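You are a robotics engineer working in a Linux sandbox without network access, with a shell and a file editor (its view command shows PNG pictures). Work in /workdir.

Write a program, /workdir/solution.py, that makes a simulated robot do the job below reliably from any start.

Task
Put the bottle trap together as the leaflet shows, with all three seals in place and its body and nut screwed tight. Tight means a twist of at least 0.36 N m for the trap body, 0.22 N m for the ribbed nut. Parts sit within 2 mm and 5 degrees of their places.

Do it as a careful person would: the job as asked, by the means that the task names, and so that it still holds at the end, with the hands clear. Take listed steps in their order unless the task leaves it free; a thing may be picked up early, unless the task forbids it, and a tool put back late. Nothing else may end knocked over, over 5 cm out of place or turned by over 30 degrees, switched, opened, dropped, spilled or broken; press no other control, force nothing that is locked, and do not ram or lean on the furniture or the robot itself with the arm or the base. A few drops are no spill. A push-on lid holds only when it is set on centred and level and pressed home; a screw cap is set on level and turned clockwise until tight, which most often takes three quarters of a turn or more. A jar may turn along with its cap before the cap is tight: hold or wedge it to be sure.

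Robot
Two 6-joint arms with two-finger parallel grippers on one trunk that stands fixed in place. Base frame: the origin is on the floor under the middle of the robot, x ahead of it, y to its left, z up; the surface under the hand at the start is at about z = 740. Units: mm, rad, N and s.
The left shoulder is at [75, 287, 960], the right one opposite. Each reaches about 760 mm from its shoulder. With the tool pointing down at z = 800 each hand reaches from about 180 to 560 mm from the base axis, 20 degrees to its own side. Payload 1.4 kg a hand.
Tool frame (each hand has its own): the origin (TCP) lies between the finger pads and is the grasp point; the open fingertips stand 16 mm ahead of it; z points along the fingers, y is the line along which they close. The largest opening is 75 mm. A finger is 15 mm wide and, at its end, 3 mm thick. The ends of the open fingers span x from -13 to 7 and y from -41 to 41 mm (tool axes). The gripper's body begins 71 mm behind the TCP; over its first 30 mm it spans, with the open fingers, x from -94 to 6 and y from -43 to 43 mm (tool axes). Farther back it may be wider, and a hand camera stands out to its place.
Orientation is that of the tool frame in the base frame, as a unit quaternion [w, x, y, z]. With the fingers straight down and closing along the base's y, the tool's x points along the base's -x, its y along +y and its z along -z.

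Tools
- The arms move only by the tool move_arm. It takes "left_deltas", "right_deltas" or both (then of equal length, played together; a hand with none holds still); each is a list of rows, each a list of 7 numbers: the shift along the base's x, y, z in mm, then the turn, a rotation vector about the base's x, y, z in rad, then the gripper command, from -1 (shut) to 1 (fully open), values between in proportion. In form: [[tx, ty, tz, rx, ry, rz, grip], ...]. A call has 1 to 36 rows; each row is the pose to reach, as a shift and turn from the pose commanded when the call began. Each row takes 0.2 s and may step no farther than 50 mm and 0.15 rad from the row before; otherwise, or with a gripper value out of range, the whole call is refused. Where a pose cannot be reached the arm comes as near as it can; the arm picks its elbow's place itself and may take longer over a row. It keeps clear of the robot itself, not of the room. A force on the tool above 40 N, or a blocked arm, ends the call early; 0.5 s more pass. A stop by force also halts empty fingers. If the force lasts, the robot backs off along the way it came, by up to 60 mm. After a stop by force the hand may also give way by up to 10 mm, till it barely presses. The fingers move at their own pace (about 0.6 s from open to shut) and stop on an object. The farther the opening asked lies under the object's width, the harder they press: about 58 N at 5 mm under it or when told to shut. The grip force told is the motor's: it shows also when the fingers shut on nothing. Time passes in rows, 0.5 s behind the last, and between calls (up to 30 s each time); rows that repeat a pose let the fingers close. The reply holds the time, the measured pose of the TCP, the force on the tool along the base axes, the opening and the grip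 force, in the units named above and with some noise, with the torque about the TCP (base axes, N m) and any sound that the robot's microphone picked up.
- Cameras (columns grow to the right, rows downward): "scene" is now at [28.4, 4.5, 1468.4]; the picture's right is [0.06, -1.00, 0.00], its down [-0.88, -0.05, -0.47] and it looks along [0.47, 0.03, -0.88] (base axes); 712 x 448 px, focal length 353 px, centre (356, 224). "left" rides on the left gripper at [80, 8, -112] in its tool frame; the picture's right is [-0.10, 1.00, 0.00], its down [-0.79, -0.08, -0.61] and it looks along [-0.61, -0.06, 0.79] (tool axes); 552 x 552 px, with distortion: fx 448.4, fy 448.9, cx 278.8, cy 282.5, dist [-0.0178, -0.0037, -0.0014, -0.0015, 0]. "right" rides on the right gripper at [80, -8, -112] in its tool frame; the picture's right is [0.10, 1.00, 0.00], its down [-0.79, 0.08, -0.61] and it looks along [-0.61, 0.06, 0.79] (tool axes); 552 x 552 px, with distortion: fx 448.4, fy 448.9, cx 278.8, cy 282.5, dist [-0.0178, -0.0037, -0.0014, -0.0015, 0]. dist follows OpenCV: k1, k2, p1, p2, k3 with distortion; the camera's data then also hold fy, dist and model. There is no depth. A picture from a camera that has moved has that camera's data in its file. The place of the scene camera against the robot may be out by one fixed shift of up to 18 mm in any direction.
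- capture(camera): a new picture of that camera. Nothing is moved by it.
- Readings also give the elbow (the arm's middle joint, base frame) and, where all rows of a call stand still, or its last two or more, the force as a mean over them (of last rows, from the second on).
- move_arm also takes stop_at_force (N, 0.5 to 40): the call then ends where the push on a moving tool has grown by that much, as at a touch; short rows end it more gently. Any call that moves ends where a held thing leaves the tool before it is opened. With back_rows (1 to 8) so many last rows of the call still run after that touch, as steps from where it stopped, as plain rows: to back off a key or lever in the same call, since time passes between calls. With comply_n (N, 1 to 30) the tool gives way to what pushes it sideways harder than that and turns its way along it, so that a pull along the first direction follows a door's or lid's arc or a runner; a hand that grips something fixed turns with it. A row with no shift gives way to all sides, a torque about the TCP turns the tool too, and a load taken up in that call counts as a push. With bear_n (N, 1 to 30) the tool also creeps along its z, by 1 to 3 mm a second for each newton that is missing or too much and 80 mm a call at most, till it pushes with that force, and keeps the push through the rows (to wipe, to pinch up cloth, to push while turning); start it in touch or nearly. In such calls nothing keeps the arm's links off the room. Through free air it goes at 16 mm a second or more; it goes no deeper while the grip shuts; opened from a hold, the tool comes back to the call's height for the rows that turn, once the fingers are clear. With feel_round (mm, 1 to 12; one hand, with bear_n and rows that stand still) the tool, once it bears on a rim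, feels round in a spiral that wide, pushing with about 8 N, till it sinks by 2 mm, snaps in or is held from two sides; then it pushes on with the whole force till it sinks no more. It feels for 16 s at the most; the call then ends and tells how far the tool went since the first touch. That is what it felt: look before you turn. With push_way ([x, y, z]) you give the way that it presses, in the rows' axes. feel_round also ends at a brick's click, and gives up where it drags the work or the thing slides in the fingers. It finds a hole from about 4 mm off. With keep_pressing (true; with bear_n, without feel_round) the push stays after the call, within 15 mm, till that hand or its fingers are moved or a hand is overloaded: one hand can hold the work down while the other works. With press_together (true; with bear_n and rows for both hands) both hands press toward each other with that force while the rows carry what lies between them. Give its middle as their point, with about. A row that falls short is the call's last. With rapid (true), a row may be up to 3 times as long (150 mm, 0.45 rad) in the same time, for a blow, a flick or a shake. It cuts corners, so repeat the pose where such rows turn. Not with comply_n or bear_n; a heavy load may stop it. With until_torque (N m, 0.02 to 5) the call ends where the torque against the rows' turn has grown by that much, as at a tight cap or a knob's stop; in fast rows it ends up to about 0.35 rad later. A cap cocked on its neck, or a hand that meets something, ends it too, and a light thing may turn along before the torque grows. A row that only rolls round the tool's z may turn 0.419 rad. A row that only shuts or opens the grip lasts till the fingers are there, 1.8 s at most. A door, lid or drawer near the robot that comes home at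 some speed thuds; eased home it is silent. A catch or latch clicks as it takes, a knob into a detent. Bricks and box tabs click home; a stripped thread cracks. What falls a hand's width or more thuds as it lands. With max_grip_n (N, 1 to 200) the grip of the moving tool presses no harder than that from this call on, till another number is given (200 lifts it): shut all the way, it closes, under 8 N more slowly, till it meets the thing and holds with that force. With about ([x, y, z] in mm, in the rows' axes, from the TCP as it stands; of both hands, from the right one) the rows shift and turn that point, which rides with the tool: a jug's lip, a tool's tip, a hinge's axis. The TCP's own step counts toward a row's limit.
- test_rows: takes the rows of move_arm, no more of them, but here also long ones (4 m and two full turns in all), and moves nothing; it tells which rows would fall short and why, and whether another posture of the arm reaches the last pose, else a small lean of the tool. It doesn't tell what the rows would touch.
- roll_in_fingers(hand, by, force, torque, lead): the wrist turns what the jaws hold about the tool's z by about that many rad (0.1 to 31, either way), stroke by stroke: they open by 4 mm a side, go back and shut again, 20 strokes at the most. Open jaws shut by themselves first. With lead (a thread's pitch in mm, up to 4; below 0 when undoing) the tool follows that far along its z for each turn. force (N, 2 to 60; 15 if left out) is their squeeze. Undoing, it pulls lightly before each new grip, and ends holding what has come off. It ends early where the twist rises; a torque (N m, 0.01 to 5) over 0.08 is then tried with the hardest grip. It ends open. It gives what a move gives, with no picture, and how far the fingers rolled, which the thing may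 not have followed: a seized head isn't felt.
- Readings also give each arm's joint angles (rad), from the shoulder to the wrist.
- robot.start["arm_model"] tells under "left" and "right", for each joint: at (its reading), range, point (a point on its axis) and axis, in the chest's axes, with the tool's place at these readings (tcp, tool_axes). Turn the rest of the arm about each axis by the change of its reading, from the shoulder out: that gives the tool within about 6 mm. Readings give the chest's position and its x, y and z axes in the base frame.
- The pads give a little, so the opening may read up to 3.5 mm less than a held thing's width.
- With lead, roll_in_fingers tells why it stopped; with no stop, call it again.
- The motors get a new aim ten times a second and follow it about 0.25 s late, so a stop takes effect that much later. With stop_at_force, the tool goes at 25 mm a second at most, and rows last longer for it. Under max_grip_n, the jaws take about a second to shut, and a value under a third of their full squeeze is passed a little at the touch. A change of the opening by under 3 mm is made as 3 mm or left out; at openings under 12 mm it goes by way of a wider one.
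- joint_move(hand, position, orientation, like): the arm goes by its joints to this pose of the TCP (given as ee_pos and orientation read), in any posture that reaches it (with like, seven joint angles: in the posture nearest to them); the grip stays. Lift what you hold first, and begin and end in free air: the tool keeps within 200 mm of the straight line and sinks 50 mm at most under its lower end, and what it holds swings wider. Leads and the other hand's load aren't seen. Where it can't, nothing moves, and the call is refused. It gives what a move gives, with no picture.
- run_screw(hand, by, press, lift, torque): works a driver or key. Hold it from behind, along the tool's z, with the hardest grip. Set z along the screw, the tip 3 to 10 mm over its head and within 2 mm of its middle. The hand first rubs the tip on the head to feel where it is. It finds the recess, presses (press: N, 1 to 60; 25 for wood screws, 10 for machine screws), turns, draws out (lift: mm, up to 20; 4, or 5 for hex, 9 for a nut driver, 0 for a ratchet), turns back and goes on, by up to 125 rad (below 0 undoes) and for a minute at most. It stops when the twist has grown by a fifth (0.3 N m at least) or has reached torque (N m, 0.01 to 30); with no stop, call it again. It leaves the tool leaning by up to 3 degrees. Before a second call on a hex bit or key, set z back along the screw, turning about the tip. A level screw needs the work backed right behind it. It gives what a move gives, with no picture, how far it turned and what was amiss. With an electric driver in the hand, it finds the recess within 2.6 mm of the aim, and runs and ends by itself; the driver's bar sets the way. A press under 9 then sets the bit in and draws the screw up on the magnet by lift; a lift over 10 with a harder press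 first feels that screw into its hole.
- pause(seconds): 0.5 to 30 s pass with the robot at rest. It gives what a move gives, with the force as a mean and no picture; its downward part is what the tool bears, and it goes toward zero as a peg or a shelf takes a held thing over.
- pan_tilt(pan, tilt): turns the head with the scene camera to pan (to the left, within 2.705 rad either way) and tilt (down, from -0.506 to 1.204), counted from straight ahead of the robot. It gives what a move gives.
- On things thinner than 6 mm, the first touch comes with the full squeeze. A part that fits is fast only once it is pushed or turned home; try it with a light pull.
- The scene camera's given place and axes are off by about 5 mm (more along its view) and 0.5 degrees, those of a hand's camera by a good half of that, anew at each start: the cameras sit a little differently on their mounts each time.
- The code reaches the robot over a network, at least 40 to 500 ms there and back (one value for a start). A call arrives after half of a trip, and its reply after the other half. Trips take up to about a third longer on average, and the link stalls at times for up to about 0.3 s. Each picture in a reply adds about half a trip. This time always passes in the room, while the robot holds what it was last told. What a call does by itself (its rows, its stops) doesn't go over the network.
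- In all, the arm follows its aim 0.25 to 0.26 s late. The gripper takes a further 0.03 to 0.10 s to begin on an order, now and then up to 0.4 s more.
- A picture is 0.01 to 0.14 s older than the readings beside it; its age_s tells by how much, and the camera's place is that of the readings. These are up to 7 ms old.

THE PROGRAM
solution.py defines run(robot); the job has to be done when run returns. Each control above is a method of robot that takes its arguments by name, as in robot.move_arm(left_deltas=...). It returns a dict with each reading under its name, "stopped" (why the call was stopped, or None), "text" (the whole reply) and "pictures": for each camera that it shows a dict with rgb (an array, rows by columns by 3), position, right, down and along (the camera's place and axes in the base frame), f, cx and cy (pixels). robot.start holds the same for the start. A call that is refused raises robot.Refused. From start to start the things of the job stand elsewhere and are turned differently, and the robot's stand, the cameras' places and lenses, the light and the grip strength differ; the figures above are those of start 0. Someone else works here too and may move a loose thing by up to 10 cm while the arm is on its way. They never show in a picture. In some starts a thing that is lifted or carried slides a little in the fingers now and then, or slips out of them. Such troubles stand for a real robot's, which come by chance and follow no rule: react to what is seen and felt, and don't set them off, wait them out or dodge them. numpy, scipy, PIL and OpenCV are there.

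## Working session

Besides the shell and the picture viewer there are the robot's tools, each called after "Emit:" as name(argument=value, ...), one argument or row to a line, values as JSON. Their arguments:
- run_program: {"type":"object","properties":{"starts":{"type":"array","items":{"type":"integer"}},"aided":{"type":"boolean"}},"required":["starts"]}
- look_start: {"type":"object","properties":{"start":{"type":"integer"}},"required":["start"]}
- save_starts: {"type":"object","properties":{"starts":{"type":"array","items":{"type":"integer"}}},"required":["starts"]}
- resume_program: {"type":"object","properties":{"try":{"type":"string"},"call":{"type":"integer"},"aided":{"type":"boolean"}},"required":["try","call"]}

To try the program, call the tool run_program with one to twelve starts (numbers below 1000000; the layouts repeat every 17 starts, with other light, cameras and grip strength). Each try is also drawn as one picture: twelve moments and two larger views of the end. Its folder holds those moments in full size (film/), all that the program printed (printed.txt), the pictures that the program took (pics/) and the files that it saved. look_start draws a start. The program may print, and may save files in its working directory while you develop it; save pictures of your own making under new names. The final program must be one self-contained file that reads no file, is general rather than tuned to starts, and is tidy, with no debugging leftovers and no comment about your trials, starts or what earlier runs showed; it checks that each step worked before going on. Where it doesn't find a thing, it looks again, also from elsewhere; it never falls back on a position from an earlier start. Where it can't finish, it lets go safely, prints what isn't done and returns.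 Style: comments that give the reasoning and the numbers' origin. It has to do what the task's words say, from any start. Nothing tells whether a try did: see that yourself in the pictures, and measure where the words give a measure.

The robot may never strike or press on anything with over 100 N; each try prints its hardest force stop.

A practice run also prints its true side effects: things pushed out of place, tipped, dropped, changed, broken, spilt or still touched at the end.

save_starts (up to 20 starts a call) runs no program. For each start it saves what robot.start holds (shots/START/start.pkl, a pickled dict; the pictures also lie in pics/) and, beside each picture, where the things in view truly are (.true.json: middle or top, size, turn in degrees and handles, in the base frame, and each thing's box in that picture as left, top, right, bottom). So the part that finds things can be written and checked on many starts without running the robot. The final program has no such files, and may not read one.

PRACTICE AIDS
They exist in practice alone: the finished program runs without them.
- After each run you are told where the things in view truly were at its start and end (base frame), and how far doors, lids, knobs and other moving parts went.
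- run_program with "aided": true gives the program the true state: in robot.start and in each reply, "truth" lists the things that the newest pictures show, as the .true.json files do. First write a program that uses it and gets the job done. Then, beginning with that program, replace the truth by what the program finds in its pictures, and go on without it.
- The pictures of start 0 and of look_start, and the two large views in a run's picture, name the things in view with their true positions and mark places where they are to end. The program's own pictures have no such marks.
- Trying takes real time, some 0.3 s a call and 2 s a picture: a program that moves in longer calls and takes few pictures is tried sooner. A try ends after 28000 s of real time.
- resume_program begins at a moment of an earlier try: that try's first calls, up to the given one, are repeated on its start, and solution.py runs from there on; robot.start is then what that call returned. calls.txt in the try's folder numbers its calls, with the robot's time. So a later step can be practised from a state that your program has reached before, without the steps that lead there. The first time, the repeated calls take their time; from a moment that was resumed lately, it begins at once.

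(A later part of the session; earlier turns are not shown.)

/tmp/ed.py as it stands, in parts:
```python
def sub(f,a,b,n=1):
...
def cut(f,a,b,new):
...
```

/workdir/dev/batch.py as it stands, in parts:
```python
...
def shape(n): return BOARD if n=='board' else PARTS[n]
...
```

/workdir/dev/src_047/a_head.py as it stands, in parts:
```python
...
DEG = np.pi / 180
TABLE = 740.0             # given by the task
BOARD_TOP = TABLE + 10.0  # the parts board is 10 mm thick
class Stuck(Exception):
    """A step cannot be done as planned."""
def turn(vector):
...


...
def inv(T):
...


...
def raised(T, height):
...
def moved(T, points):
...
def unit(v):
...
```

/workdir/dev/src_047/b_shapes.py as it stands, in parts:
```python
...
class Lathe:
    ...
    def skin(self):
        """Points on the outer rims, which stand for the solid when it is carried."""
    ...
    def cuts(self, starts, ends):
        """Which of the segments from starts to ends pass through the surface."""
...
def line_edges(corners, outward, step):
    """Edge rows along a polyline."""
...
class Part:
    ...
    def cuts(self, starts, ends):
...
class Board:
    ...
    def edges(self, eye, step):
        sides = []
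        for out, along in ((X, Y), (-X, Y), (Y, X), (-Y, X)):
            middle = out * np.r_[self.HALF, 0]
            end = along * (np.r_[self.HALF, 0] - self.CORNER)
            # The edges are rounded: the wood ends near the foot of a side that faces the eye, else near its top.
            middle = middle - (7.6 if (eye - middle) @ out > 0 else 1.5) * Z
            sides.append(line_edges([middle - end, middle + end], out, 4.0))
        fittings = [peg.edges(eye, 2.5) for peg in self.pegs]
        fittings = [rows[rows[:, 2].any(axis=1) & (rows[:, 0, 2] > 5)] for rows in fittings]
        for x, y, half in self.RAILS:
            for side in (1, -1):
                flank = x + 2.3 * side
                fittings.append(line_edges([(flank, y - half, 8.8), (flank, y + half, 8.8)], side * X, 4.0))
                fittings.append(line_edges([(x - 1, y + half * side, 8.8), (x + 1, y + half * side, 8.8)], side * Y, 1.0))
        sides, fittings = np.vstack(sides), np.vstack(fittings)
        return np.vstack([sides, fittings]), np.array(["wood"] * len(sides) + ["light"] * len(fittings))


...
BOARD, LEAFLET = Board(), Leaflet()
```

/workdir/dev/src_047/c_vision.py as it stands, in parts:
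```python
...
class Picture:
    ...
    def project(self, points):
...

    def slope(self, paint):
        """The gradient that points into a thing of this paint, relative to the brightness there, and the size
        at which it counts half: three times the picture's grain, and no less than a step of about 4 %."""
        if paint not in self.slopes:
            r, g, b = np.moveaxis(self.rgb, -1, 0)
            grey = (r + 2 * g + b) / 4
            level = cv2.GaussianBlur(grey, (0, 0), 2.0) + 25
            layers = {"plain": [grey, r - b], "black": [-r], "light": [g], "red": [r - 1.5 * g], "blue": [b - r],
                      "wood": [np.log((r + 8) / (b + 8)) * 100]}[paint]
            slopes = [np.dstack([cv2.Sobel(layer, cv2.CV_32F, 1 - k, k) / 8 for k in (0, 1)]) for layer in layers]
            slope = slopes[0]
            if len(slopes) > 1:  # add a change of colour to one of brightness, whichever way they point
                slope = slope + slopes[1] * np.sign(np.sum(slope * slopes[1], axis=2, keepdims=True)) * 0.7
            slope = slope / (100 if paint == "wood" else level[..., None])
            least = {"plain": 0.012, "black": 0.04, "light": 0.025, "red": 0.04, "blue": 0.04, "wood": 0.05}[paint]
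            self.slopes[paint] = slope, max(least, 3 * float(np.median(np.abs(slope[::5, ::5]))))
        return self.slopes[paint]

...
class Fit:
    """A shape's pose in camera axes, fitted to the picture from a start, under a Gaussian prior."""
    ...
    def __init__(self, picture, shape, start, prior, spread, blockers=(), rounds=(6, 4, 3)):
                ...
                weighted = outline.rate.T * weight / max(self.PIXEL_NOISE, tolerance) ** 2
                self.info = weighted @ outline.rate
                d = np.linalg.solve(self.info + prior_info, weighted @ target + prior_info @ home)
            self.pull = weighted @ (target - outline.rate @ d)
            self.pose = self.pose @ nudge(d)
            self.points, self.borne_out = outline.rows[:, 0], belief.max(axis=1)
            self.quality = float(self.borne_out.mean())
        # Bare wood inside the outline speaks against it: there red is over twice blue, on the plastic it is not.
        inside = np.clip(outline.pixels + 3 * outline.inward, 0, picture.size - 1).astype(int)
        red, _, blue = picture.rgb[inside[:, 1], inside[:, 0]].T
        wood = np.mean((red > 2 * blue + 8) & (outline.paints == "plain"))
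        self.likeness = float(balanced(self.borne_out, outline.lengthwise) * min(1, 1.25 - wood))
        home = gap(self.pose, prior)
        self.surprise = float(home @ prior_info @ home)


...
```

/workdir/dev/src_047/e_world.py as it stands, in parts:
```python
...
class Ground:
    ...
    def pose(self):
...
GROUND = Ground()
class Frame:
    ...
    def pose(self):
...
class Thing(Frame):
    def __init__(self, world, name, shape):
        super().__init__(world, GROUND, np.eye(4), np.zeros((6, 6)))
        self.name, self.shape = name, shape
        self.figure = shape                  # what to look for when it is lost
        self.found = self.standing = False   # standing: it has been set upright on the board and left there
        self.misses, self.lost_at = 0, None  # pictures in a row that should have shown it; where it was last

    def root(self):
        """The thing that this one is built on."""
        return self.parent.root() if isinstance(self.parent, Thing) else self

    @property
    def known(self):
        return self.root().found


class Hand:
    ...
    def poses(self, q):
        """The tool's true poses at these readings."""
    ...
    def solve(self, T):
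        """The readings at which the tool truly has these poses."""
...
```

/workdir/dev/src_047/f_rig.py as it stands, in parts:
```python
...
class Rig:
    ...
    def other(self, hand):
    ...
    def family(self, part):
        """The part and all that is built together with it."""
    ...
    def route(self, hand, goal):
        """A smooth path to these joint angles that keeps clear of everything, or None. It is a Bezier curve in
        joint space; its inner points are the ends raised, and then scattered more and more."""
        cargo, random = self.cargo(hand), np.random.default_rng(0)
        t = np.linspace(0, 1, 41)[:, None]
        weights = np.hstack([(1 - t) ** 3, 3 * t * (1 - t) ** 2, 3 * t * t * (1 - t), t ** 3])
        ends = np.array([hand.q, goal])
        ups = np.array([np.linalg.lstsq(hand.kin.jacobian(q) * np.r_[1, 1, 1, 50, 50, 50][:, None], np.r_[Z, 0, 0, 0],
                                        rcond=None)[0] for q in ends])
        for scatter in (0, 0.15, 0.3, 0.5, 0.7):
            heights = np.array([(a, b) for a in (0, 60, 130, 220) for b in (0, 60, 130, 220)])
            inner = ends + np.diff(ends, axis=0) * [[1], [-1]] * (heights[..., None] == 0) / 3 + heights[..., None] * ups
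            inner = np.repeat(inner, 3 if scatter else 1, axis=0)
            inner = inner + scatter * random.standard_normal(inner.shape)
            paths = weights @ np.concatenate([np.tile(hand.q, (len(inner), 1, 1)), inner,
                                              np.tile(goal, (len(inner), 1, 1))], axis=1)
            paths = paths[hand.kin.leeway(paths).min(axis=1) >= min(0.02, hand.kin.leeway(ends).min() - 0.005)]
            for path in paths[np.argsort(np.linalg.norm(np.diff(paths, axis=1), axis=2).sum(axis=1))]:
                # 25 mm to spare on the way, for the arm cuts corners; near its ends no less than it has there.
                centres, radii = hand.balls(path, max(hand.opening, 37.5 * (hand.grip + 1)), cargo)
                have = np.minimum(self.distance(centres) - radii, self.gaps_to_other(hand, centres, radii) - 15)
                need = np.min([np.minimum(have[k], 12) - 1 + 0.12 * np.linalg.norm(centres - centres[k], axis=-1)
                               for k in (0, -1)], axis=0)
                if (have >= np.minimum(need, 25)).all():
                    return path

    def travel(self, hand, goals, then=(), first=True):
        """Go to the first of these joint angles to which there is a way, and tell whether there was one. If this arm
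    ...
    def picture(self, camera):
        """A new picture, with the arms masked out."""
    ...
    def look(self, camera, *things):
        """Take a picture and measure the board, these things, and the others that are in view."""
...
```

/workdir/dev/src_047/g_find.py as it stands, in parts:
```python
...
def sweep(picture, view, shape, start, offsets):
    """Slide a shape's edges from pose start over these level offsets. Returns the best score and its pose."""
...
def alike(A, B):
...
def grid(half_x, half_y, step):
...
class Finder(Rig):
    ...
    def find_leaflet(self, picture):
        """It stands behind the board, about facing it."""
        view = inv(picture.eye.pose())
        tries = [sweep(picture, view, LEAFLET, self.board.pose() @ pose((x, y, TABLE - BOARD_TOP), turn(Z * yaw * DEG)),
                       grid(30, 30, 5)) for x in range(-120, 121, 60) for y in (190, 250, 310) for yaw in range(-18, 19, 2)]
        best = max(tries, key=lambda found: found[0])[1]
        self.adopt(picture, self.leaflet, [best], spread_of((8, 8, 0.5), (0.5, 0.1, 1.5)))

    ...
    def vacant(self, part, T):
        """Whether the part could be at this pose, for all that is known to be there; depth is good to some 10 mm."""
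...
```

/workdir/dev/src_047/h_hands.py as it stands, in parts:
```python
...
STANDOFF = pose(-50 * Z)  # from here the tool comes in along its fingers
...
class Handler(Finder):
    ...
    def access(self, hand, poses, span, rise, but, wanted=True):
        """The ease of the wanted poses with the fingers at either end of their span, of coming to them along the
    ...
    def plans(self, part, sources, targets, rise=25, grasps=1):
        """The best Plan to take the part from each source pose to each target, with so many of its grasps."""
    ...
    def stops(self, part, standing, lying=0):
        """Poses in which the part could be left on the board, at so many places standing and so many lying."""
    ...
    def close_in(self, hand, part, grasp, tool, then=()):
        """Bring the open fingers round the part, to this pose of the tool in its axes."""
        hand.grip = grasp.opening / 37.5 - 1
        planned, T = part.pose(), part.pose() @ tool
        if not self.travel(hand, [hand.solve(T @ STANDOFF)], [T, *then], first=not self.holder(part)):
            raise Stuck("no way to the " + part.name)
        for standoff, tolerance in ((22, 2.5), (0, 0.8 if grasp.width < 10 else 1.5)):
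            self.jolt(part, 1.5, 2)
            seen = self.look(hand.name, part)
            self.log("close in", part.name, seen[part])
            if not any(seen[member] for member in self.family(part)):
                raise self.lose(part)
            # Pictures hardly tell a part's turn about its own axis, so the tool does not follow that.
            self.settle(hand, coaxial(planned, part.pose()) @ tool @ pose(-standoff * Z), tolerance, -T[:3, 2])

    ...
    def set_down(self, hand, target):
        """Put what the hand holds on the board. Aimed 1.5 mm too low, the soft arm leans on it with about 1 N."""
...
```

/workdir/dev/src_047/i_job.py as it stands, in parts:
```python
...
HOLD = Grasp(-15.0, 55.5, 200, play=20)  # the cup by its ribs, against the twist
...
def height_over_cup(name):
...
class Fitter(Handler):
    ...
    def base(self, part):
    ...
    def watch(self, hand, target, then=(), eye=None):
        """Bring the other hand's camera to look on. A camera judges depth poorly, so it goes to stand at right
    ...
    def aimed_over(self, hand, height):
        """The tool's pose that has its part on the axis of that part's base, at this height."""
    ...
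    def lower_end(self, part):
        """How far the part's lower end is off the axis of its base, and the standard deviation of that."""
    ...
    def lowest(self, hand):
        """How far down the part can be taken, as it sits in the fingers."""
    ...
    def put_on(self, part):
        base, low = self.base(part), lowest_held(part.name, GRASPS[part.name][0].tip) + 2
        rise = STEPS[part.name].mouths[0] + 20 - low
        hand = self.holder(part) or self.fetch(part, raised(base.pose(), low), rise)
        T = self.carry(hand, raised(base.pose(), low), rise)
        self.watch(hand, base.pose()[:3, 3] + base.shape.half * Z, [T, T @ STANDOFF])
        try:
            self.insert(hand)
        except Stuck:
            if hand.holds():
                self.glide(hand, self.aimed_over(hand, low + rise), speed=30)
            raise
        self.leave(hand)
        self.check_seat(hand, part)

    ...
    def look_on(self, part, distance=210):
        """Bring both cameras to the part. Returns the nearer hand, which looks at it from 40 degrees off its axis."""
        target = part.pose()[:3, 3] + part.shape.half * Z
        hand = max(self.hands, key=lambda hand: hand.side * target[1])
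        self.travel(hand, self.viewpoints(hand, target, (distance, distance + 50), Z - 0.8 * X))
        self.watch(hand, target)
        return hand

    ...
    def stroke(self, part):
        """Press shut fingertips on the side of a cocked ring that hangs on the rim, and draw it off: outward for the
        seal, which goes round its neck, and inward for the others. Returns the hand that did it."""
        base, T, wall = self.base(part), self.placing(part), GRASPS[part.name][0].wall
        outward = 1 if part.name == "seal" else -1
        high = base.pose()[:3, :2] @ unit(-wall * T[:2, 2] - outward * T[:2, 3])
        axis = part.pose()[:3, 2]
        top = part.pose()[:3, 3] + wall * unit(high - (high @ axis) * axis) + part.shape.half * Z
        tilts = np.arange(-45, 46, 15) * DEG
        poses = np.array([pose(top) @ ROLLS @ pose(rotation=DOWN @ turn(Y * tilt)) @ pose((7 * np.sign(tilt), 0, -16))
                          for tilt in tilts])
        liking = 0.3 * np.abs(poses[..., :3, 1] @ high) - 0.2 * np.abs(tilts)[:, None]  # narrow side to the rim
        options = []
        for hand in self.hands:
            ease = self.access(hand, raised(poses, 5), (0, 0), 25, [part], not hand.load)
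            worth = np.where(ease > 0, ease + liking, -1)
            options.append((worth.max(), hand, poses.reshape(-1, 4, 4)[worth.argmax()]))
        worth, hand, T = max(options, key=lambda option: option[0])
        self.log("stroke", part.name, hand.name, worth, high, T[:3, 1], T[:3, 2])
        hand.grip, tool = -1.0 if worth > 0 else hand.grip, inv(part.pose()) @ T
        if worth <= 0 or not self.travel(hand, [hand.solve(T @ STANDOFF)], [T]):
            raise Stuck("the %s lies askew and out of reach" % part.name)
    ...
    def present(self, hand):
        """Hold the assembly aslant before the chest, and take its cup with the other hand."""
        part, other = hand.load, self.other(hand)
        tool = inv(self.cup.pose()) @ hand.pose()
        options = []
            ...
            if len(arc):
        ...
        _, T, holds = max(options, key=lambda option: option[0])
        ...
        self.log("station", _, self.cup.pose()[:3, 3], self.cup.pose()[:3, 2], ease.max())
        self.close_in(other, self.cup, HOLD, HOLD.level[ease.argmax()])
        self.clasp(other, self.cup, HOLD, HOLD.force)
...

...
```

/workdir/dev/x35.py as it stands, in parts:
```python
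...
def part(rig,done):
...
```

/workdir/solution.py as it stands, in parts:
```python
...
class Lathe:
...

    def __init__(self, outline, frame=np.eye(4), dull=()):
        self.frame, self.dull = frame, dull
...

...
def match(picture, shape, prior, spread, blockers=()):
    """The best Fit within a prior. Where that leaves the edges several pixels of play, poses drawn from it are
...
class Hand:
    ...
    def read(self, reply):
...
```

Emit:
resume_program(
  try="046_start133",
  call=264,
  aided=true,
)

```text
start 133: the program ran to its end; ended at 630 s after 13 calls; force stops 0; side effects: none; picture: runs/049_start133/film.png
truly, at the start (base frame, mm): trap cup middle [301.0, -126.0, 774.0], turned 145.0 degrees; cup seal middle [386.0, 103.0, 761.0], turned -87.0 degrees; dip tube middle [363.0, -33.0, 798.0], turned -173.0 degrees; cone washer middle [398.0, -117.0, 763.0], turned -87.0 degrees; inlet pipe middle [473.0, -186.0, 791.0], turned 53.0 degrees; flat washer middle [403.0, -207.0, 761.0], turned -87.0 degrees; trap body middle [466.0, 90.0, 776.0], turned 87.0 degrees; ribbed nut middle [578.0, -43.0, 759.0], turned 107.0 degrees; trap parts board middle [442.0, -10.0, 752.0], turned -87.0 degrees; red tape gun middle [440.0, 744.0, 769.0], turned 10.0 degrees
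truly, at the end (base frame, mm): trap cup middle [442.0, 172.0, 777.0], turned 93.0 degrees; cup seal middle [441.0, 173.0, 794.0], turned -24.0 degrees; dip tube middle [442.0, 173.0, 825.0], turned -132.0 degrees; cone washer middle [441.0, 172.0, 877.0], turned -22.0 degrees; inlet pipe middle [473.0, -186.0, 791.0], turned 53.0 degrees; flat washer middle [403.0, -207.0, 761.0], turned -87.0 degrees; trap body middle [445.0, 185.0, 836.0], turned 77.0 degrees; ribbed nut middle [578.0, -43.0, 759.0], turned 107.0 degrees; trap parts board middle [442.0, -10.0, 752.0], turned -87.0 degrees; trap leaflet middle [772.0, 35.0, 873.0], turned -79.0 degrees
```

```bash
cd /workdir; for r in 047_start130 048_start132 049_start133; do echo "== $r"; grep -hE "TROUBLE|found|on base|lifted|outlet|DONE|Error|Traceback|seat|home|audit" runs/$r/log.txt | cut -c1-200 | head -30; done
```

```text
== 047_start130
[145 299/13] found body 0.5 [ 20.6 -47.3  92.4] [-0.1 -0.  10. ] []
[147 310/21] outlet 3 9 [-14.5 -11.3  39.2]
[157 334/57] lifted body 0.7 20.55 -1.07
[171 376/124] outlet 5 9 [-8.8 -6.2 -4.9]
[172 376/128] outlet 3 9 [-3.3  1.3  7.5]
[181 405/182] outlet 2 9 [-8.1 -8.  39.4]
[192 429/241] outlet 7 9 [-2.3 -1.3  3.8]
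[193 429/246] home body [ 0.  -0.1 59. ]
[193 429/246] DONE
== 048_start132
[295 628/26] found body 0.49 [ -8.4 -88.7  85.1] [ 0.1  0.  10. ] []
[307 663/105] lifted nut 0.76 21.58 -1.93
[308 663/111] outlet 15 24 [ 3.2 23.8 33.7]
[343 752/374] outlet 5 9 [0.  0.  3.8]
[344 752/379] home nut [-0.1 -0.6 37. ]
[344 752/379] DONE
== 049_start133
[269 612/12] outlet 4 9 [-8.  -1.2 -0.8]
[272 612/20] on base cone [0.94, 0.94, 0.94, 0.94, 0.94, 0.94, 0.94, 0.94] [-0.1 -0.1 -1.3] [ 0.1 -0.1]
[277 628/36] seat cone 0.96 [-0.2  0.5 -0. ] [ 0.2 -0.1]
[277 628/36] DONE
```

```bash
cd /workdir && cat > dev/final.py <<'EOF'
"""Build the final solution.py: the sources without their log lines."""
import glob,re,ast,sys
text='\n\n\n'.join(open(f).read().strip('\n') for f in sorted(glob.glob('/workdir/src/*.py')))+'\n'
text=''.join(l for l in text.splitlines(True) if not re.match(r'\s*self\.log\(',l))
assert '.log(' not in text.replace('np.log(','')
tree=ast.parse(text)
for f in ast.walk(tree):
    if isinstance(f,ast.FunctionDef):
        st={n.id for n in ast.walk(f) if isinstance(n,ast.Name) and isinstance(n.ctx,ast.Store)}|{a.arg for a in f.args.args}
        ld={n.id for n in ast.walk(f) if isinstance(n,ast.Name) and isinstance(n.ctx,ast.Load)}
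        if st-ld-{'_','self'}: print('unused in',f.name,st-ld-{'_','self'})
names=[n.name for n in ast.walk(tree) if isinstance(n,(ast.FunctionDef,ast.ClassDef))]+[t.id for n in ast.walk(tree) if isinstance(n,ast.Assign) for t in ast.walk(n) if isinstance(t,ast.Name) and isinstance(t.ctx,ast.Store) and t.id.isupper()]
for n in set(names):
    if len(re.findall(r'\b'+n+r'\b',text))<2 and n not in('run','__init__'): print('never used:',n)
for a in {n.attr for n in ast.walk(tree) if isinstance(n,ast.Attribute) and isinstance(n.ctx,ast.Store)}-{n.attr for n in ast.walk(tree) if isinstance(n,ast.Attribute) and isinstance(n.ctx,ast.Load)}: print('attribute never read:',a)
long=[(i+1,len(l)) for i,l in enumerate(text.splitlines()) if len(l)>120]
print(len(text.splitlines()),'lines; over 120:',long)
open(sys.argv[1] if len(sys.argv)>1 else '/workdir/solution.py','w').write(text)
EOF
python dev/final.py /tmp/final.py
```

```text
unused in edges {'step'}
unused in edges {'eye', 'step'}
unused in edges {'eye', 'step'}
unused in pick {'seen'}
2341 lines; over 120: [(259, 122), (475, 125), (554, 124), (756, 123), (869, 122), (872, 122), (899, 122), (1010, 121), (1280, 124), (1325, 125), (1343, 122), (1350, 121), (1524, 124), (1533, 122), (1627, 121), (1783, 123), (1800, 122), (1868, 129), (1871, 121), (1887, 126), (2091, 122), (2093, 139), (2099, 129), (2183, 121), (2193, 122), (2207, 122), (2212, 123), (2290, 122)]
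```

```bash
cd /workdir && cat /tmp/ed.py; awk 'length>120 && !/self\.log\(/ {print FILENAME":"FNR": "$0}' src/*.py
```

```text
def sub(f,a,b,n=1):
    p='/workdir/src/'+f; s=open(p).read(); assert s.count(a)==n,(f,a,s.count(a)); open(p,'w').write(s.replace(a,b))
def cut(f,a,b,new):
    p='/workdir/src/'+f; s=open(p).read(); assert s.count(a)==1,(f,a,s.count(a)); i=s.index(a); j=s.index(b,i); open(p,'w').write(s[:i]+new+s[j:])
src/b_shapes.py:155:                 fittings.append(line_edges([(x - 1, y + half * side, 8.8), (x + 1, y + half * side, 8.8)], side * Y, 1.0))
src/c_vision.py:137:                 keep[test] = ~other.cuts(moved(inv(place), points[test] - 0.7 * unit(points[test])), inv(place)[None, :3, 3])
src/c_vision.py:216:                     draws = np.vstack([draws, children + min(0.7, scatter / play) * random.standard_normal(children.shape)])
src/e_world.py:107:     OFFSET, DRIFT, PLAY = (1.0, 1.0, 1.0, 2.0, 2.5, 3.5), (0.1, 0.1, 0.1, 0.2, 0.2, 0.2), (0.05, 0.04, 0.05, 0.1, 0.1, 0.1)
src/f_rig.py:18:     """Rows of joint aims kept within the joints' ranges, with steps split that are over the 50 mm or 0.15 rad allowed."""
src/f_rig.py:21:     counts = [int(max(np.linalg.norm(d[:3]) / 47, np.linalg.norm(d[3:]) / 0.143)) + 1 for d in map(gap, poses, poses[1:])]
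src/f_rig.py:48:         return np.vstack([np.zeros((0, 3))] + [moved(inv(frame.pose()) @ part.pose(), part.shape.skin) for part in parts])
src/f_rig.py:159:             inner = ends + np.diff(ends, axis=0) * [[1], [-1]] * (heights[..., None] == 0) / 3 + heights[..., None] * ups
src/g_find.py:127:                        grid(30, 30, 5)) for x in range(-120, 121, 60) for y in (190, 250, 310) for yaw in range(-18, 19, 2)]
src/g_find.py:173:             if len(chosen) < most and score > 0.12 and not any(alike(T, other) for other in chosen) and self.vacant(part, T):
src/g_find.py:191:         fit = match(picture, shape, T, spread, blockers) if fresh else Fit(picture, shape, T, T, spread, blockers, (8, 4))
src/g_find.py:198:         """The part was seen at pose T. One that stands level does so on the table or the board, a seal also on rails."""
src/h_hands.py:97:                 liking = 0.1 * np.clip(hand.kin.leeway(hand.solve(source @ grasp.poses)), 0, 1) - 0.25 * np.abs(grasp.tilts)
src/h_hands.py:106:         """From points to the other parts that lie about, seen from above, or only to what of them is over this height."""
src/h_hands.py:202:         out = max(self.STAND[0][1][0] + 15 - self.skin(self.family(part), GROUND)[:, 0].min(), 0)  # from under the plate
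src/i_job.py:97:                 plan, = self.plans(part, here, [raised(site, height_over_cup(step.base) + low)], step.mouths[0] + 20 - low)
src/i_job.py:114:         handle = hand.load if hand else self.parts[next((name for name in ("nut", "body") if name in self.caught), "cup")]
src/i_job.py:185:                 self.watch(hand, base.pose()[:3, 3] + base.shape.half * Z, [self.aimed_over(hand, self.lowest(hand))], other.eye)
src/i_job.py:190:             if seen[part] and self.lower_end(part)[0] < allowed and T[2, 3] < height + 2 and T[2, 2] > np.cos(1.5 * DEG):
src/i_job.py:207:         poses = [end @ pose(radius * way, turn(degrees * DEG * np.cross(Z, way))) @ pose(part.shape.half * Z) for way in ways]
src/i_job.py:416:             arc, ease = self.arc(hand, part, T, tool), self.access(other, T @ HOLD.level, HOLD.span, 0, self.family(part))
src/i_job.py:418:                 leeway = min(hand.kin.leeway(hand.solve(arc[len(arc) // 2])), other.kin.leeway(other.solve(T @ HOLD.level[ease.argmax()])))
src/i_job.py:424:         ease = self.access(other, holds, HOLD.span, 0, self.family(part)) + np.minimum(other.kin.leeway(other.solve(holds)), 0.6)
src/i_job.py:512:         """A part that fell on its base may be on its seat, or lean in the mouth with its end some 8 mm under the rim."""
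src/i_job.py:522:         poses = [pose(step.rest * Z)] + [pose((step.mouths[0] - half) * Z, R) @ pose(max(half - 8, 0) * Z) for R in leans]
src/i_job.py:537:         """Whether the tube is in the body. That makes the mouth some 8 % bluer than its rim; empty, it is 10 % redder."""
src/i_job.py:542:             u, v = picture.project(moved(view, np.vstack([r * circle + body.shape.half * Z for r in radii]))).astype(int).T
src/i_job.py:623:                 self.set_down(hand, stops[np.argmax(np.minimum(ease, 0.1 + 0.4 * stops[:, 2, 2]))])  # standing, if it can
```

```bash
cd /workdir && cat > /tmp/e1.py <<'EOF'
exec(open('/tmp/ed.py').read())
sub('b_shapes.py','''                fittings.append(line_edges([(x - 1, y + half * side, 8.8), (x + 1, y + half * side, 8.8)], side * Y, 1.0))''',
'''                fittings.append(line_edges([(x - 1, tip, 8.8), (x + 1, tip, 8.8)], side * Y, 1.0))''')
sub('b_shapes.py','flank = x + 2.3 * side','flank, tip = x + 2.3 * side, y + half * side')
sub('c_vision.py','''                keep[test] = ~other.cuts(moved(inv(place), points[test] - 0.7 * unit(points[test])), inv(place)[None, :3, 3])''',
'''                clear = points[test] - 0.7 * unit(points[test])
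                keep[test] = ~other.cuts(moved(inv(place), clear), inv(place)[None, :3, 3])''')
sub('c_vision.py','''                    draws = np.vstack([draws, children + min(0.7, scatter / play) * random.standard_normal(children.shape)])''',
'''                    children += min(0.7, scatter / play) * random.standard_normal(children.shape)
                    draws = np.vstack([draws, children])''')
sub('e_world.py','''    OFFSET, DRIFT, PLAY = (1.0, 1.0, 1.0, 2.0, 2.5, 3.5), (0.1, 0.1, 0.1, 0.2, 0.2, 0.2), (0.05, 0.04, 0.05, 0.1, 0.1, 0.1)
    SAG = (0, 0.1, 0.15, 0.7, 0.7, 0)''','''    OFFSET, DRIFT = (1.0, 1.0, 1.0, 2.0, 2.5, 3.5), (0.1, 0.1, 0.1, 0.2, 0.2, 0.2)
    PLAY, SAG = (0.05, 0.04, 0.05, 0.1, 0.1, 0.1), (0, 0.1, 0.15, 0.7, 0.7, 0)''')
sub('f_rig.py','''"""Rows of joint aims kept within the joints' ranges, with steps split that are over the 50 mm or 0.15 rad allowed."""''',
'''"""Rows of joint aims within the joints' ranges, with steps split that are over the 50 mm or 0.15 rad allowed."""''')
sub('f_rig.py','''    counts = [int(max(np.linalg.norm(d[:3]) / 47, np.linalg.norm(d[3:]) / 0.143)) + 1 for d in map(gap, poses, poses[1:])]''',
'''    counts = [int(max(np.linalg.norm(step[:3]) / 47, np.linalg.norm(step[3:]) / 0.143)) + 1
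              for step in map(gap, poses, poses[1:])]''')
sub('f_rig.py','''        return np.vstack([np.zeros((0, 3))] + [moved(inv(frame.pose()) @ part.pose(), part.shape.skin) for part in parts])''',
'''        """Points on these parts, in the frame's axes."""
        skins = [moved(inv(frame.pose()) @ part.pose(), part.shape.skin) for part in parts]
        return np.vstack([np.zeros((0, 3)), *skins])''')
sub('f_rig.py','''            heights = np.array([(a, b) for a in (0, 60, 130, 220) for b in (0, 60, 130, 220)])
            inner = ends + np.diff(ends, axis=0) * [[1], [-1]] * (heights[..., None] == 0) / 3 + heights[..., None] * ups
''','''            heights = np.array(list(itertools.product((0, 60, 130, 220), repeat=2)))[..., None]
            inner = ends + np.diff(ends, axis=0) * [[1], [-1]] * (heights == 0) / 3 + heights * ups
''')
sub('g_find.py','''        tries = [sweep(picture, view, LEAFLET, self.board.pose() @ pose((x, y, TABLE - BOARD_TOP), turn(Z * yaw * DEG)),
                       grid(30, 30, 5)) for x in range(-120, 121, 60) for y in (190, 250, 310) for yaw in range(-18, 19, 2)]
''','''        starts = [self.board.pose() @ pose((x, y, TABLE - BOARD_TOP), turn(Z * yaw * DEG))
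                  for x in range(-120, 121, 60) for y in (190, 250, 310) for yaw in range(-18, 19, 2)]
        tries = [sweep(picture, view, LEAFLET, start, grid(30, 30, 5)) for start in starts]
''')
sub('g_find.py','''            if len(chosen) < most and score > 0.12 and not any(alike(T, other) for other in chosen) and self.vacant(part, T):
''','''            if (len(chosen) < most and score > 0.12 and not any(alike(T, other) for other in chosen)
                    and self.vacant(part, T)):
''')
sub('g_find.py','''        fit = match(picture, shape, T, spread, blockers) if fresh else Fit(picture, shape, T, T, spread, blockers, (8, 4))
''','''        if fresh:
            fit = match(picture, shape, T, spread, blockers)
        else:
            fit = Fit(picture, shape, T, T, spread, blockers, (8, 4))
''')
sub('g_find.py','One that stands level does so on the table or the board, a seal also on rails.','A level one stands on the table or the board, a seal also on rails.')
sub('h_hands.py','''                liking = 0.1 * np.clip(hand.kin.leeway(hand.solve(source @ grasp.poses)), 0, 1) - 0.25 * np.abs(grasp.tilts)
''','''                leeway = hand.kin.leeway(hand.solve(source @ grasp.poses))
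                liking = 0.1 * np.clip(leeway, 0, 1) - 0.25 * np.abs(grasp.tilts)
''')
sub('h_hands.py','From points to the other parts that lie about, seen from above, or only to what of them is over this height.','From points to the other parts that lie about, seen from above, or to what of them is over this height.')
sub('h_hands.py','''        out = max(self.STAND[0][1][0] + 15 - self.skin(self.family(part), GROUND)[:, 0].min(), 0)  # from under the plate
''','''        # What lies under the robot's plate is drawn out as it is lifted.
        out = max(self.STAND[0][1][0] + 15 - self.skin(self.family(part), GROUND)[:, 0].min(), 0)
''')
sub('h_hands.py','''        seen = self.look(hand.name, part)
        self.log("held", part.name, seen[part], gap''','''        self.look(hand.name, part)
        self.log("held", part.name, gap''')
sub('i_job.py','''                plan, = self.plans(part, here, [raised(site, height_over_cup(step.base) + low)], step.mouths[0] + 20 - low)
''','''                target = raised(site, height_over_cup(step.base) + low)
                plan, = self.plans(part, here, [target], step.mouths[0] + 20 - low)
''')
sub('i_job.py','''        handle = hand.load if hand else self.parts[next((name for name in ("nut", "body") if name in self.caught), "cup")]
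''','''        top = next((name for name in ("nut", "body") if name in self.caught), "cup")
        handle = hand.load if hand else self.parts[top]
''')
sub('i_job.py','''                self.watch(hand, base.pose()[:3, 3] + base.shape.half * Z, [self.aimed_over(hand, self.lowest(hand))], other.eye)
''','''                self.watch(hand, base.top(), [self.aimed_over(hand, self.lowest(hand))], other.eye)
''')
sub('i_job.py','self.watch(hand, base.pose()[:3, 3] + base.shape.half * Z, [T, T @ STANDOFF])','self.watch(hand, base.top(), [T, T @ STANDOFF])')
sub('i_job.py','''        target = part.pose()[:3, 3] + part.shape.half * Z
        hand = max''','''        target = part.top()
        hand = max''')
sub('i_job.py','top = part.pose()[:3, 3] + wall * unit(high - (high @ axis) * axis) + part.shape.half * Z','top = part.top() + wall * unit(high - (high @ axis) * axis)')
sub('e_world.py','''    @property
    def known(self):''','''    def top(self):
        """The middle of a standing part's upper end."""
        return self.pose()[:3, 3] + self.shape.half * Z

    @property
    def known(self):''')
sub('i_job.py','''            if seen[part] and self.lower_end(part)[0] < allowed and T[2, 3] < height + 2 and T[2, 2] > np.cos(1.5 * DEG):
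''','''            centred = self.lower_end(part)[0] < allowed and T[2, 2] > np.cos(1.5 * DEG)
            if seen[part] and centred and T[2, 3] < height + 2:
''')
sub('i_job.py','''        poses = [end @ pose(radius * way, turn(degrees * DEG * np.cross(Z, way))) @ pose(part.shape.half * Z) for way in ways]
''','''        poses = [end @ pose(radius * way, turn(degrees * DEG * np.cross(Z, way))) @ pose(part.shape.half * Z)
                 for way in ways]
''')
cut('i_job.py','''        options = []
        for x, y, z, lean, way in itertools''','''        self.close_in(other, self.cup, HOLD''','''
        def best_hold(T):
            """How good the other hand's best hold on the cup at pose T is, and its tool's pose in the cup's axes."""
            holds = T @ HOLD.level
            worth = self.access(other, holds, HOLD.span, 0, self.family(part))
            worth += np.minimum(other.kin.leeway(other.solve(holds)), 0.6)
            return worth.max(), HOLD.level[worth.argmax()]

        options = []
        for x, y, z, lean, way in itertools.product((380, 420), (40, 80), (910, 940), (50, 65), (120, 135)):
            T = pose((x, -hand.side * y, z), turn(Z * hand.side * way * DEG) @ turn(Y * lean * DEG))
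            arc = self.arc(hand, part, T, tool)
            if len(arc):
                leeway = hand.kin.leeway(hand.solve(arc[len(arc) // 2]))
                options.append((min(len(arc) / 38, 1) + leeway + best_hold(T)[0], arc[0]))
        if not self.travel(hand, [hand.solve(max(options, key=lambda option: option[0])[1])]):
            raise Stuck("no way to hold the trap up")
''') if False else None
sub('i_job.py','''            arc, ease = self.arc(hand, part, T, tool), self.access(other, T @ HOLD.level, HOLD.span, 0, self.family(part))
            if len(arc):
                leeway = min(hand.kin.leeway(hand.solve(arc[len(arc) // 2])), other.kin.leeway(other.solve(T @ HOLD.level[ease.argmax()])))
                options.append((min(len(arc) / 38, 1) + ease.max() + leeway, arc[0], T @ HOLD.level))
        _, T, holds = max(options, key=lambda option: option[0])
        if not self.travel(hand, [hand.solve(T)]):
''','''            arc, holds = self.arc(hand, part, T, tool), T @ HOLD.level
            ease = self.access(other, holds, HOLD.span, 0, self.family(part))
            if len(arc):
                leeway = min(hand.kin.leeway(hand.solve(arc[len(arc) // 2])),
                             other.kin.leeway(other.solve(holds[ease.argmax()])))
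                options.append((min(len(arc) / 38, 1) + ease.max() + leeway, arc[0]))
        if not self.travel(hand, [hand.solve(max(options, key=lambda option: option[0])[1])]):
''')
sub('i_job.py','''        ease = self.access(other, holds, HOLD.span, 0, self.family(part)) + np.minimum(other.kin.leeway(other.solve(holds)), 0.6)
        self.log("station", _, ''','''        ease = self.access(other, holds, HOLD.span, 0, self.family(part))
        ease += np.minimum(other.kin.leeway(other.solve(holds)), 0.6)
        self.log("station", ''')
sub('i_job.py','A part that fell on its base may be on its seat, or lean in the mouth with its end some 8 mm under the rim.','A part that fell on its base may be on its seat, or lean in the mouth with its end 8 mm under the rim.')
sub('i_job.py','''        poses = [pose(step.rest * Z)] + [pose((step.mouths[0] - half) * Z, R) @ pose(max(half - 8, 0) * Z) for R in leans]
''','''        poses = [pose(step.rest * Z)]
        poses += [pose((step.mouths[0] - half) * Z, R) @ pose(max(half - 8, 0) * Z) for R in leans]
''')
sub('i_job.py','Whether the tube is in the body. That makes the mouth some 8 % bluer than its rim; empty, it is 10 % redder.','Whether the tube is in the body. That makes the mouth 8 % bluer than its rim; empty, it is 10 % redder.')
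sub('i_job.py','''            u, v = picture.project(moved(view, np.vstack([r * circle + body.shape.half * Z for r in radii]))).astype(int).T
''','''            points = np.vstack([r * circle for r in radii]) + body.shape.half * Z
            u, v = picture.project(moved(view, points)).astype(int).T
''')
sub('i_job.py','''                self.set_down(hand, stops[np.argmax(np.minimum(ease, 0.1 + 0.4 * stops[:, 2, 2]))])  # standing, if it can
''','''                standing = stops[:, 2, 2]  # is better than lying
                self.set_down(hand, stops[np.argmax(np.minimum(ease, 0.1 + 0.4 * standing))])
''')
EOF
python /tmp/e1.py && python dev/final.py /tmp/final.py && dev/mk.sh dev/x21.py dev/x22.py && cp -r src dev/src_050
```

```text
unused in edges {'step'}
unused in edges {'eye', 'step'}
unused in edges {'eye', 'step'}
2366 lines; over 120: []
```

```bash
cd /workdir && cat > /tmp/e2.py <<'EOF'
exec(open('/tmp/ed.py').read())
sub('i_job.py','''            points = np.vstack([r * circle for r in radii]) + body.shape.half * Z
            u, v = picture.project(moved(view, points)).astype(int).T
            red, _, blue = picture.rgb[v, u].mean(axis=0)
''','''            points = np.vstack([r * circle for r in radii]) + body.shape.half * Z
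            red, _, blue = picture.colours(picture.project(moved(view, points))).mean(axis=0)
''')
sub('c_vision.py','''        inside = np.clip(outline.pixels + 3 * outline.inward, 0, picture.size - 1).astype(int)
        red, _, blue = picture.rgb[inside[:, 1], inside[:, 0]].T
''','''        red, _, blue = picture.colours(outline.pixels + 3 * outline.inward).T
''')
sub('c_vision.py','''    def slope(self, paint):''','''    def colours(self, pixels):
        u, v = np.clip(pixels, 0, self.size - 1).astype(int).T
        return self.rgb[v, u]

    def slope(self, paint):''')
EOF
python /tmp/e2.py && python dev/final.py /tmp/final.py && dev/mk.sh dev/x21.py dev/x22.py && rm -r dev/src_050 && cp -r src dev/src_050
```

```text
unused in edges {'step'}
unused in edges {'step', 'eye'}
unused in edges {'step', 'eye'}
2368 lines; over 120: []
```

Emit:
run_program(
  starts=[136,137,138,139,140,141,142,143,145],
  aided=true,
)

```text
start 136: the program ran to its end; ended at 772 s after 445 calls; force stops 0; side effects: none; picture: runs/050_start136/film.png
truly, at the start (base frame, mm): trap cup middle [447.0, -210.0, 777.0], turned -107.0 degrees; cup seal middle [374.0, 176.0, 761.0], turned -85.0 degrees; dip tube middle [522.0, 172.0, 798.0], turned 132.0 degrees; cone washer middle [394.0, -44.0, 763.0], turned -85.0 degrees; inlet pipe middle [275.0, -123.0, 760.0], turned -79.0 degrees; flat washer middle [403.0, -133.0, 761.0], turned -85.0 degrees; trap body middle [364.0, 268.0, 776.0], turned 84.0 degrees; ribbed nut middle [590.0, -41.0, 757.0], turned -166.0 degrees; trap parts board middle [434.0, 66.0, 752.0], turned -85.0 degrees
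truly, at the end (base frame, mm): trap cup middle [439.0, 19.0, 777.0], turned 49.0 degrees; cup seal middle [439.0, 19.0, 794.0], turned 163.0 degrees; inlet pipe middle [440.0, 19.0, 906.0], turned -5.0 degrees; flat washer middle [440.0, 19.0, 944.0], turned -136.0 degrees; trap body middle [428.0, 26.0, 836.0], turned 149.0 degrees; ribbed nut middle [439.0, 19.0, 875.0], turned 108.0 degrees; trap parts board middle [434.0, 66.0, 752.0], turned -85.0 degrees
undone []

start 137: the program ran to its end; ended at 875 s after 431 calls; force stops 0; side effects: none; picture: runs/050_start137/film.png
truly, at the start (base frame, mm): trap cup middle [474.0, -28.0, 777.0], turned -57.0 degrees; cup seal middle [283.0, 84.0, 761.0], turned -84.0 degrees; dip tube middle [234.0, -38.0, 798.0], turned 170.0 degrees; cone washer middle [307.0, -134.0, 763.0], turned -84.0 degrees; inlet pipe middle [436.0, -249.0, 791.0], turned -157.0 degrees; flat washer middle [317.0, -224.0, 761.0], turned -84.0 degrees; trap body middle [404.0, 124.0, 779.0], turned -63.0 degrees; ribbed nut middle [264.0, -293.0, 759.0], turned 14.0 degrees; trap parts board middle [345.0, -24.0, 752.0], turned -84.0 degrees; trap leaflet middle [673.0, -15.0, 873.0], turned -83.0 degrees
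truly, at the end (base frame, mm): trap cup middle [260.0, 14.0, 777.0], turned -8.0 degrees; cup seal middle [260.0, 13.0, 794.0], turned -98.0 degrees; inlet pipe middle [259.0, 15.0, 906.0], turned -100.0 degrees; flat washer middle [260.0, 15.0, 944.0], turned -115.0 degrees; trap body middle [265.0, 26.0, 836.0], turned 65.0 degrees; ribbed nut middle [260.0, 14.0, 875.0], turned -61.0 degrees; trap parts board middle [345.0, -24.0, 752.0], turned -84.0 degrees; red tape gun middle [340.0, 694.0, 769.0], turned 10.0 degrees
undone []

start 138: the program ran to its end; ended at 713 s after 383 calls; force stops 0; side effects: none; picture: runs/050_start138/film.png
truly, at the start (base frame, mm): trap cup middle [295.0, 143.0, 777.0], turned -113.0 degrees; cup seal middle [317.0, 254.0, 761.0], turned -96.0 degrees; dip tube middle [405.0, 174.0, 798.0], turned 169.0 degrees; cone washer middle [294.0, 35.0, 763.0], turned -96.0 degrees; inlet pipe middle [392.0, -137.0, 791.0], turned 28.0 degrees; flat washer middle [285.0, -54.0, 761.0], turned -96.0 degrees; trap body middle [491.0, 130.0, 773.0], turned -67.0 degrees; ribbed nut middle [370.0, 330.0, 759.0], turned -31.0 degrees; trap parts board middle [355.0, 135.0, 752.0], turned -96.0 degrees
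truly, at the end (base frame, mm): trap cup middle [414.0, 30.0, 777.0], turned 101.0 degrees; cone washer middle [413.0, 30.0, 877.0], turned 157.0 degrees; inlet pipe middle [414.0, 30.0, 906.0], turned 73.0 degrees; flat washer middle [414.0, 31.0, 944.0], turned -37.0 degrees; trap body middle [403.0, 37.0, 836.0], turned 149.0 degrees; ribbed nut middle [414.0, 30.0, 875.0], turned -114.0 degrees; trap parts board middle [355.0, 135.0, 752.0], turned -96.0 degrees
undone []

start 139: the program ran to its end; ended at 1003 s after 455 calls; force stops 0; side effects: none; picture: runs/050_start139/film.png
truly, at the start (base frame, mm): trap cup middle [441.0, 15.0, 777.0], turned 102.0 degrees; cup seal middle [346.0, 175.0, 761.0], turned -90.0 degrees; dip tube middle [580.0, 266.0, 757.0], turned -88.0 degrees; cone washer middle [346.0, -45.0, 763.0], turned -90.0 degrees; inlet pipe middle [204.0, -35.0, 755.0], turned 90.0 degrees; flat washer middle [346.0, -135.0, 761.0], turned -90.0 degrees; trap body middle [544.0, 108.0, 773.0], turned -18.0 degrees; ribbed nut middle [529.0, 15.0, 759.0], turned 58.0 degrees; trap parts board middle [396.0, 60.0, 752.0], turned -90.0 degrees; trap leaflet middle [717.0, 108.0, 873.0], turned -94.0 degrees
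truly, at the end (base frame, mm): trap cup middle [396.0, 32.0, 777.0], turned -46.0 degrees; cone washer middle [395.0, 33.0, 877.0], turned 143.0 degrees; inlet pipe middle [396.0, 32.0, 906.0], turned 130.0 degrees; flat washer middle [395.0, 32.0, 944.0], turned -43.0 degrees; trap body middle [405.0, 42.0, 836.0], turned 48.0 degrees; ribbed nut middle [396.0, 32.0, 875.0], turned 86.0 degrees; trap parts board middle [396.0, 60.0, 752.0], turned -90.0 degrees
undone []

start 140: the program ran to its end; ended at 896 s after 403 calls; force stops 0; side effects: none; picture: runs/050_start140/film.png
truly, at the start (base frame, mm): trap cup middle [513.0, 58.0, 777.0], turned -72.0 degrees; cup seal middle [410.0, 199.0, 761.0], turned -94.0 degrees; dip tube middle [583.0, 277.0, 798.0], turned -157.0 degrees; cone washer middle [394.0, -20.0, 763.0], turned -94.0 degrees; inlet pipe middle [360.0, 66.0, 791.0], turned -160.0 degrees; flat washer middle [388.0, -110.0, 761.0], turned -94.0 degrees; trap body middle [391.0, 322.0, 776.0], turned 107.0 degrees; ribbed nut middle [316.0, -46.0, 759.0], turned 156.0 degrees; trap parts board middle [451.0, 81.0, 752.0], turned -94.0 degrees
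truly, at the end (base frame, mm): trap cup middle [465.0, 141.0, 777.0], turned -146.0 degrees; cone washer middle [464.0, 141.0, 877.0], turned 63.0 degrees; inlet pipe middle [464.0, 140.0, 906.0], turned -160.0 degrees; flat washer middle [465.0, 141.0, 944.0], turned -26.0 degrees; trap body middle [478.0, 143.0, 836.0], turned 8.0 degrees; ribbed nut middle [465.0, 141.0, 875.0], turned 67.0 degrees; trap parts board middle [451.0, 81.0, 752.0], turned -94.0 degrees
undone []

start 141: the program ran to its end; ended at 767 s after 433 calls; force stops 0; side effects: none; picture: runs/050_start141/film.png
truly, at the start (base frame, mm): trap cup middle [516.0, -108.0, 777.0], turned 129.0 degrees; cup seal middle [356.0, 74.0, 761.0], turned -87.0 degrees; dip tube middle [473.0, 304.0, 757.0], turned 3.0 degrees; cone washer middle [366.0, -146.0, 763.0], turned -87.0 degrees; inlet pipe middle [322.0, -51.0, 791.0], turned 99.0 degrees; flat washer middle [370.0, -236.0, 761.0], turned -87.0 degrees; trap body middle [480.0, 129.0, 777.0], turned -89.0 degrees; ribbed nut middle [510.0, -272.0, 759.0], turned -132.0 degrees; trap parts board middle [411.0, -39.0, 752.0], turned -87.0 degrees
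truly, at the end (base frame, mm): trap cup middle [466.0, -147.0, 777.0], turned -86.0 degrees; cup seal middle [465.0, -147.0, 794.0], turned -92.0 degrees; dip tube middle [466.0, -147.0, 825.0], turned -72.0 degrees; cone washer middle [466.0, -146.0, 877.0], turned 17.0 degrees; inlet pipe middle [322.0, -51.0, 791.0], turned 99.0 degrees; flat washer middle [370.0, -236.0, 761.0], turned -87.0 degrees; trap body middle [479.0, -145.0, 836.0], turned 7.0 degrees; ribbed nut middle [466.0, -147.0, 881.0], turned 7.0 degrees; trap parts board middle [411.0, -39.0, 752.0], turned -87.0 degrees; trap leaflet middle [718.0, -28.0, 873.0], turned -99.0 degrees
Mishap: the tube could not be centred
Mishap: the tube could not be centred
Mishap: the tube is not where it was
Mishap: the cone is not on its seat
Mishap: a part slipped out of the fingers
ry: f(*a,**k)
         ~^^^^^^^^
  File "solution.py", line 2494, in job
    rig.work(); print('undone',rig.undone())
    ~~~~~~~~^^
  File "solution.py", line 2388, in work
    in_a_row = 0 if self.attempt(self.advance) else in_a_row + 1
                    ~~~~~~~~~~~~^^^^^^^^^^^^^^
  File "solution.py", line 2491, in attempt
    if self.troubles>self.most: raise SystemExit('too many troubles')
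                                ^^^^^^^^^^^^^^^^^^^^^^^^^^^^^^^^^^^^^
SystemExit: too many troubles

start 142: the program ran to its end; ended at 904 s after 434 calls; force stops 0; side effects: none; picture: runs/050_start142/film.png
truly, at the start (base frame, mm): trap cup middle [468.0, 1.0, 777.0], turned 92.0 degrees; cup seal middle [404.0, 85.0, 761.0], turned -93.0 degrees; dip tube middle [518.0, -247.0, 798.0], turned -139.0 degrees; cone washer middle [394.0, -134.0, 763.0], turned -93.0 degrees; inlet pipe middle [323.0, -19.0, 791.0], turned -172.0 degrees; flat washer middle [390.0, -224.0, 761.0], turned -93.0 degrees; trap body middle [538.0, 268.0, 770.0], turned 147.0 degrees; ribbed nut middle [592.0, 1.0, 758.0], turned -165.0 degrees; trap parts board middle [449.0, -32.0, 752.0], turned -93.0 degrees
truly, at the end (base frame, mm): trap cup middle [421.0, 21.0, 777.0], turned -69.0 degrees; cone washer middle [421.0, 20.0, 877.0], turned -147.0 degrees; inlet pipe middle [422.0, 21.0, 906.0], turned -153.0 degrees; flat washer middle [422.0, 21.0, 944.0], turned -128.0 degrees; trap body middle [410.0, 28.0, 836.0], turned 147.0 degrees; ribbed nut middle [421.0, 21.0, 875.0], turned -20.0 degrees; trap parts board middle [449.0, -32.0, 752.0], turned -93.0 degrees
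undone []

start 143: the program ran to its end; ended at 792 s after 427 calls; force stops 0; side effects: none; picture: runs/050_start143/film.png
truly, at the start (base frame, mm): trap cup middle [548.0, 112.0, 774.0], turned -171.0 degrees; cup seal middle [349.0, 74.0, 761.0], turned -92.0 degrees; dip tube middle [208.0, -95.0, 755.0], turned -81.0 degrees; cone washer middle [342.0, -146.0, 763.0], turned -92.0 degrees; inlet pipe middle [444.0, 8.0, 791.0], turned 50.0 degrees; flat washer middle [339.0, -235.0, 761.0], turned -92.0 degrees; trap body middle [471.0, 225.0, 775.0], turned 20.0 degrees; ribbed nut middle [535.0, -89.0, 758.0], turned -38.0 degrees; trap parts board middle [395.0, -42.0, 752.0], turned -92.0 degrees
truly, at the end (base frame, mm): trap cup middle [315.0, 12.0, 777.0], turned 37.0 degrees; cup seal middle [315.0, 13.0, 794.0], turned -78.0 degrees; inlet pipe middle [315.0, 12.0, 906.0], turned 32.0 degrees; flat washer middle [315.0, 11.0, 944.0], turned -147.0 degrees; trap body middle [309.0, 0.0, 836.0], turned -118.0 degrees; ribbed nut middle [315.0, 12.0, 875.0], turned -2.0 degrees; trap parts board middle [395.0, -42.0, 752.0], turned -92.0 degrees
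undone []

start 145: the program ran to its end; ended at 839 s after 430 calls; force stops 0; side effects: none; picture: runs/050_start145/film.png
truly, at the start (base frame, mm): trap cup middle [518.0, 172.0, 777.0], turned 156.0 degrees; cup seal middle [370.0, 85.0, 761.0], turned -84.0 degrees; dip tube middle [399.0, 20.0, 798.0], turned -100.0 degrees; cone washer middle [392.0, -134.0, 763.0], turned -84.0 degrees; inlet pipe middle [524.0, -272.0, 791.0], turned -16.0 degrees; flat washer middle [400.0, -224.0, 761.0], turned -84.0 degrees; trap body middle [380.0, 222.0, 776.0], turned 126.0 degrees; ribbed nut middle [560.0, -89.0, 759.0], turned 81.0 degrees; trap parts board middle [431.0, -25.0, 752.0], turned -84.0 degrees
truly, at the end (base frame, mm): trap cup middle [439.0, -25.0, 777.0], turned -159.0 degrees; cup seal middle [439.0, -26.0, 794.0], turned -101.0 degrees; cone washer middle [440.0, -25.0, 877.0], turned 85.0 degrees; inlet pipe middle [439.0, -25.0, 906.0], turned 21.0 degrees; flat washer middle [439.0, -25.0, 944.0], turned 143.0 degrees; trap body middle [428.0, -18.0, 836.0], turned 143.0 degrees; ribbed nut middle [439.0, -25.0, 875.0], turned -98.0 degrees; trap parts board middle [431.0, -25.0, 752.0], turned -84.0 degrees
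Mishap: the seal is not where it was
undone []
```

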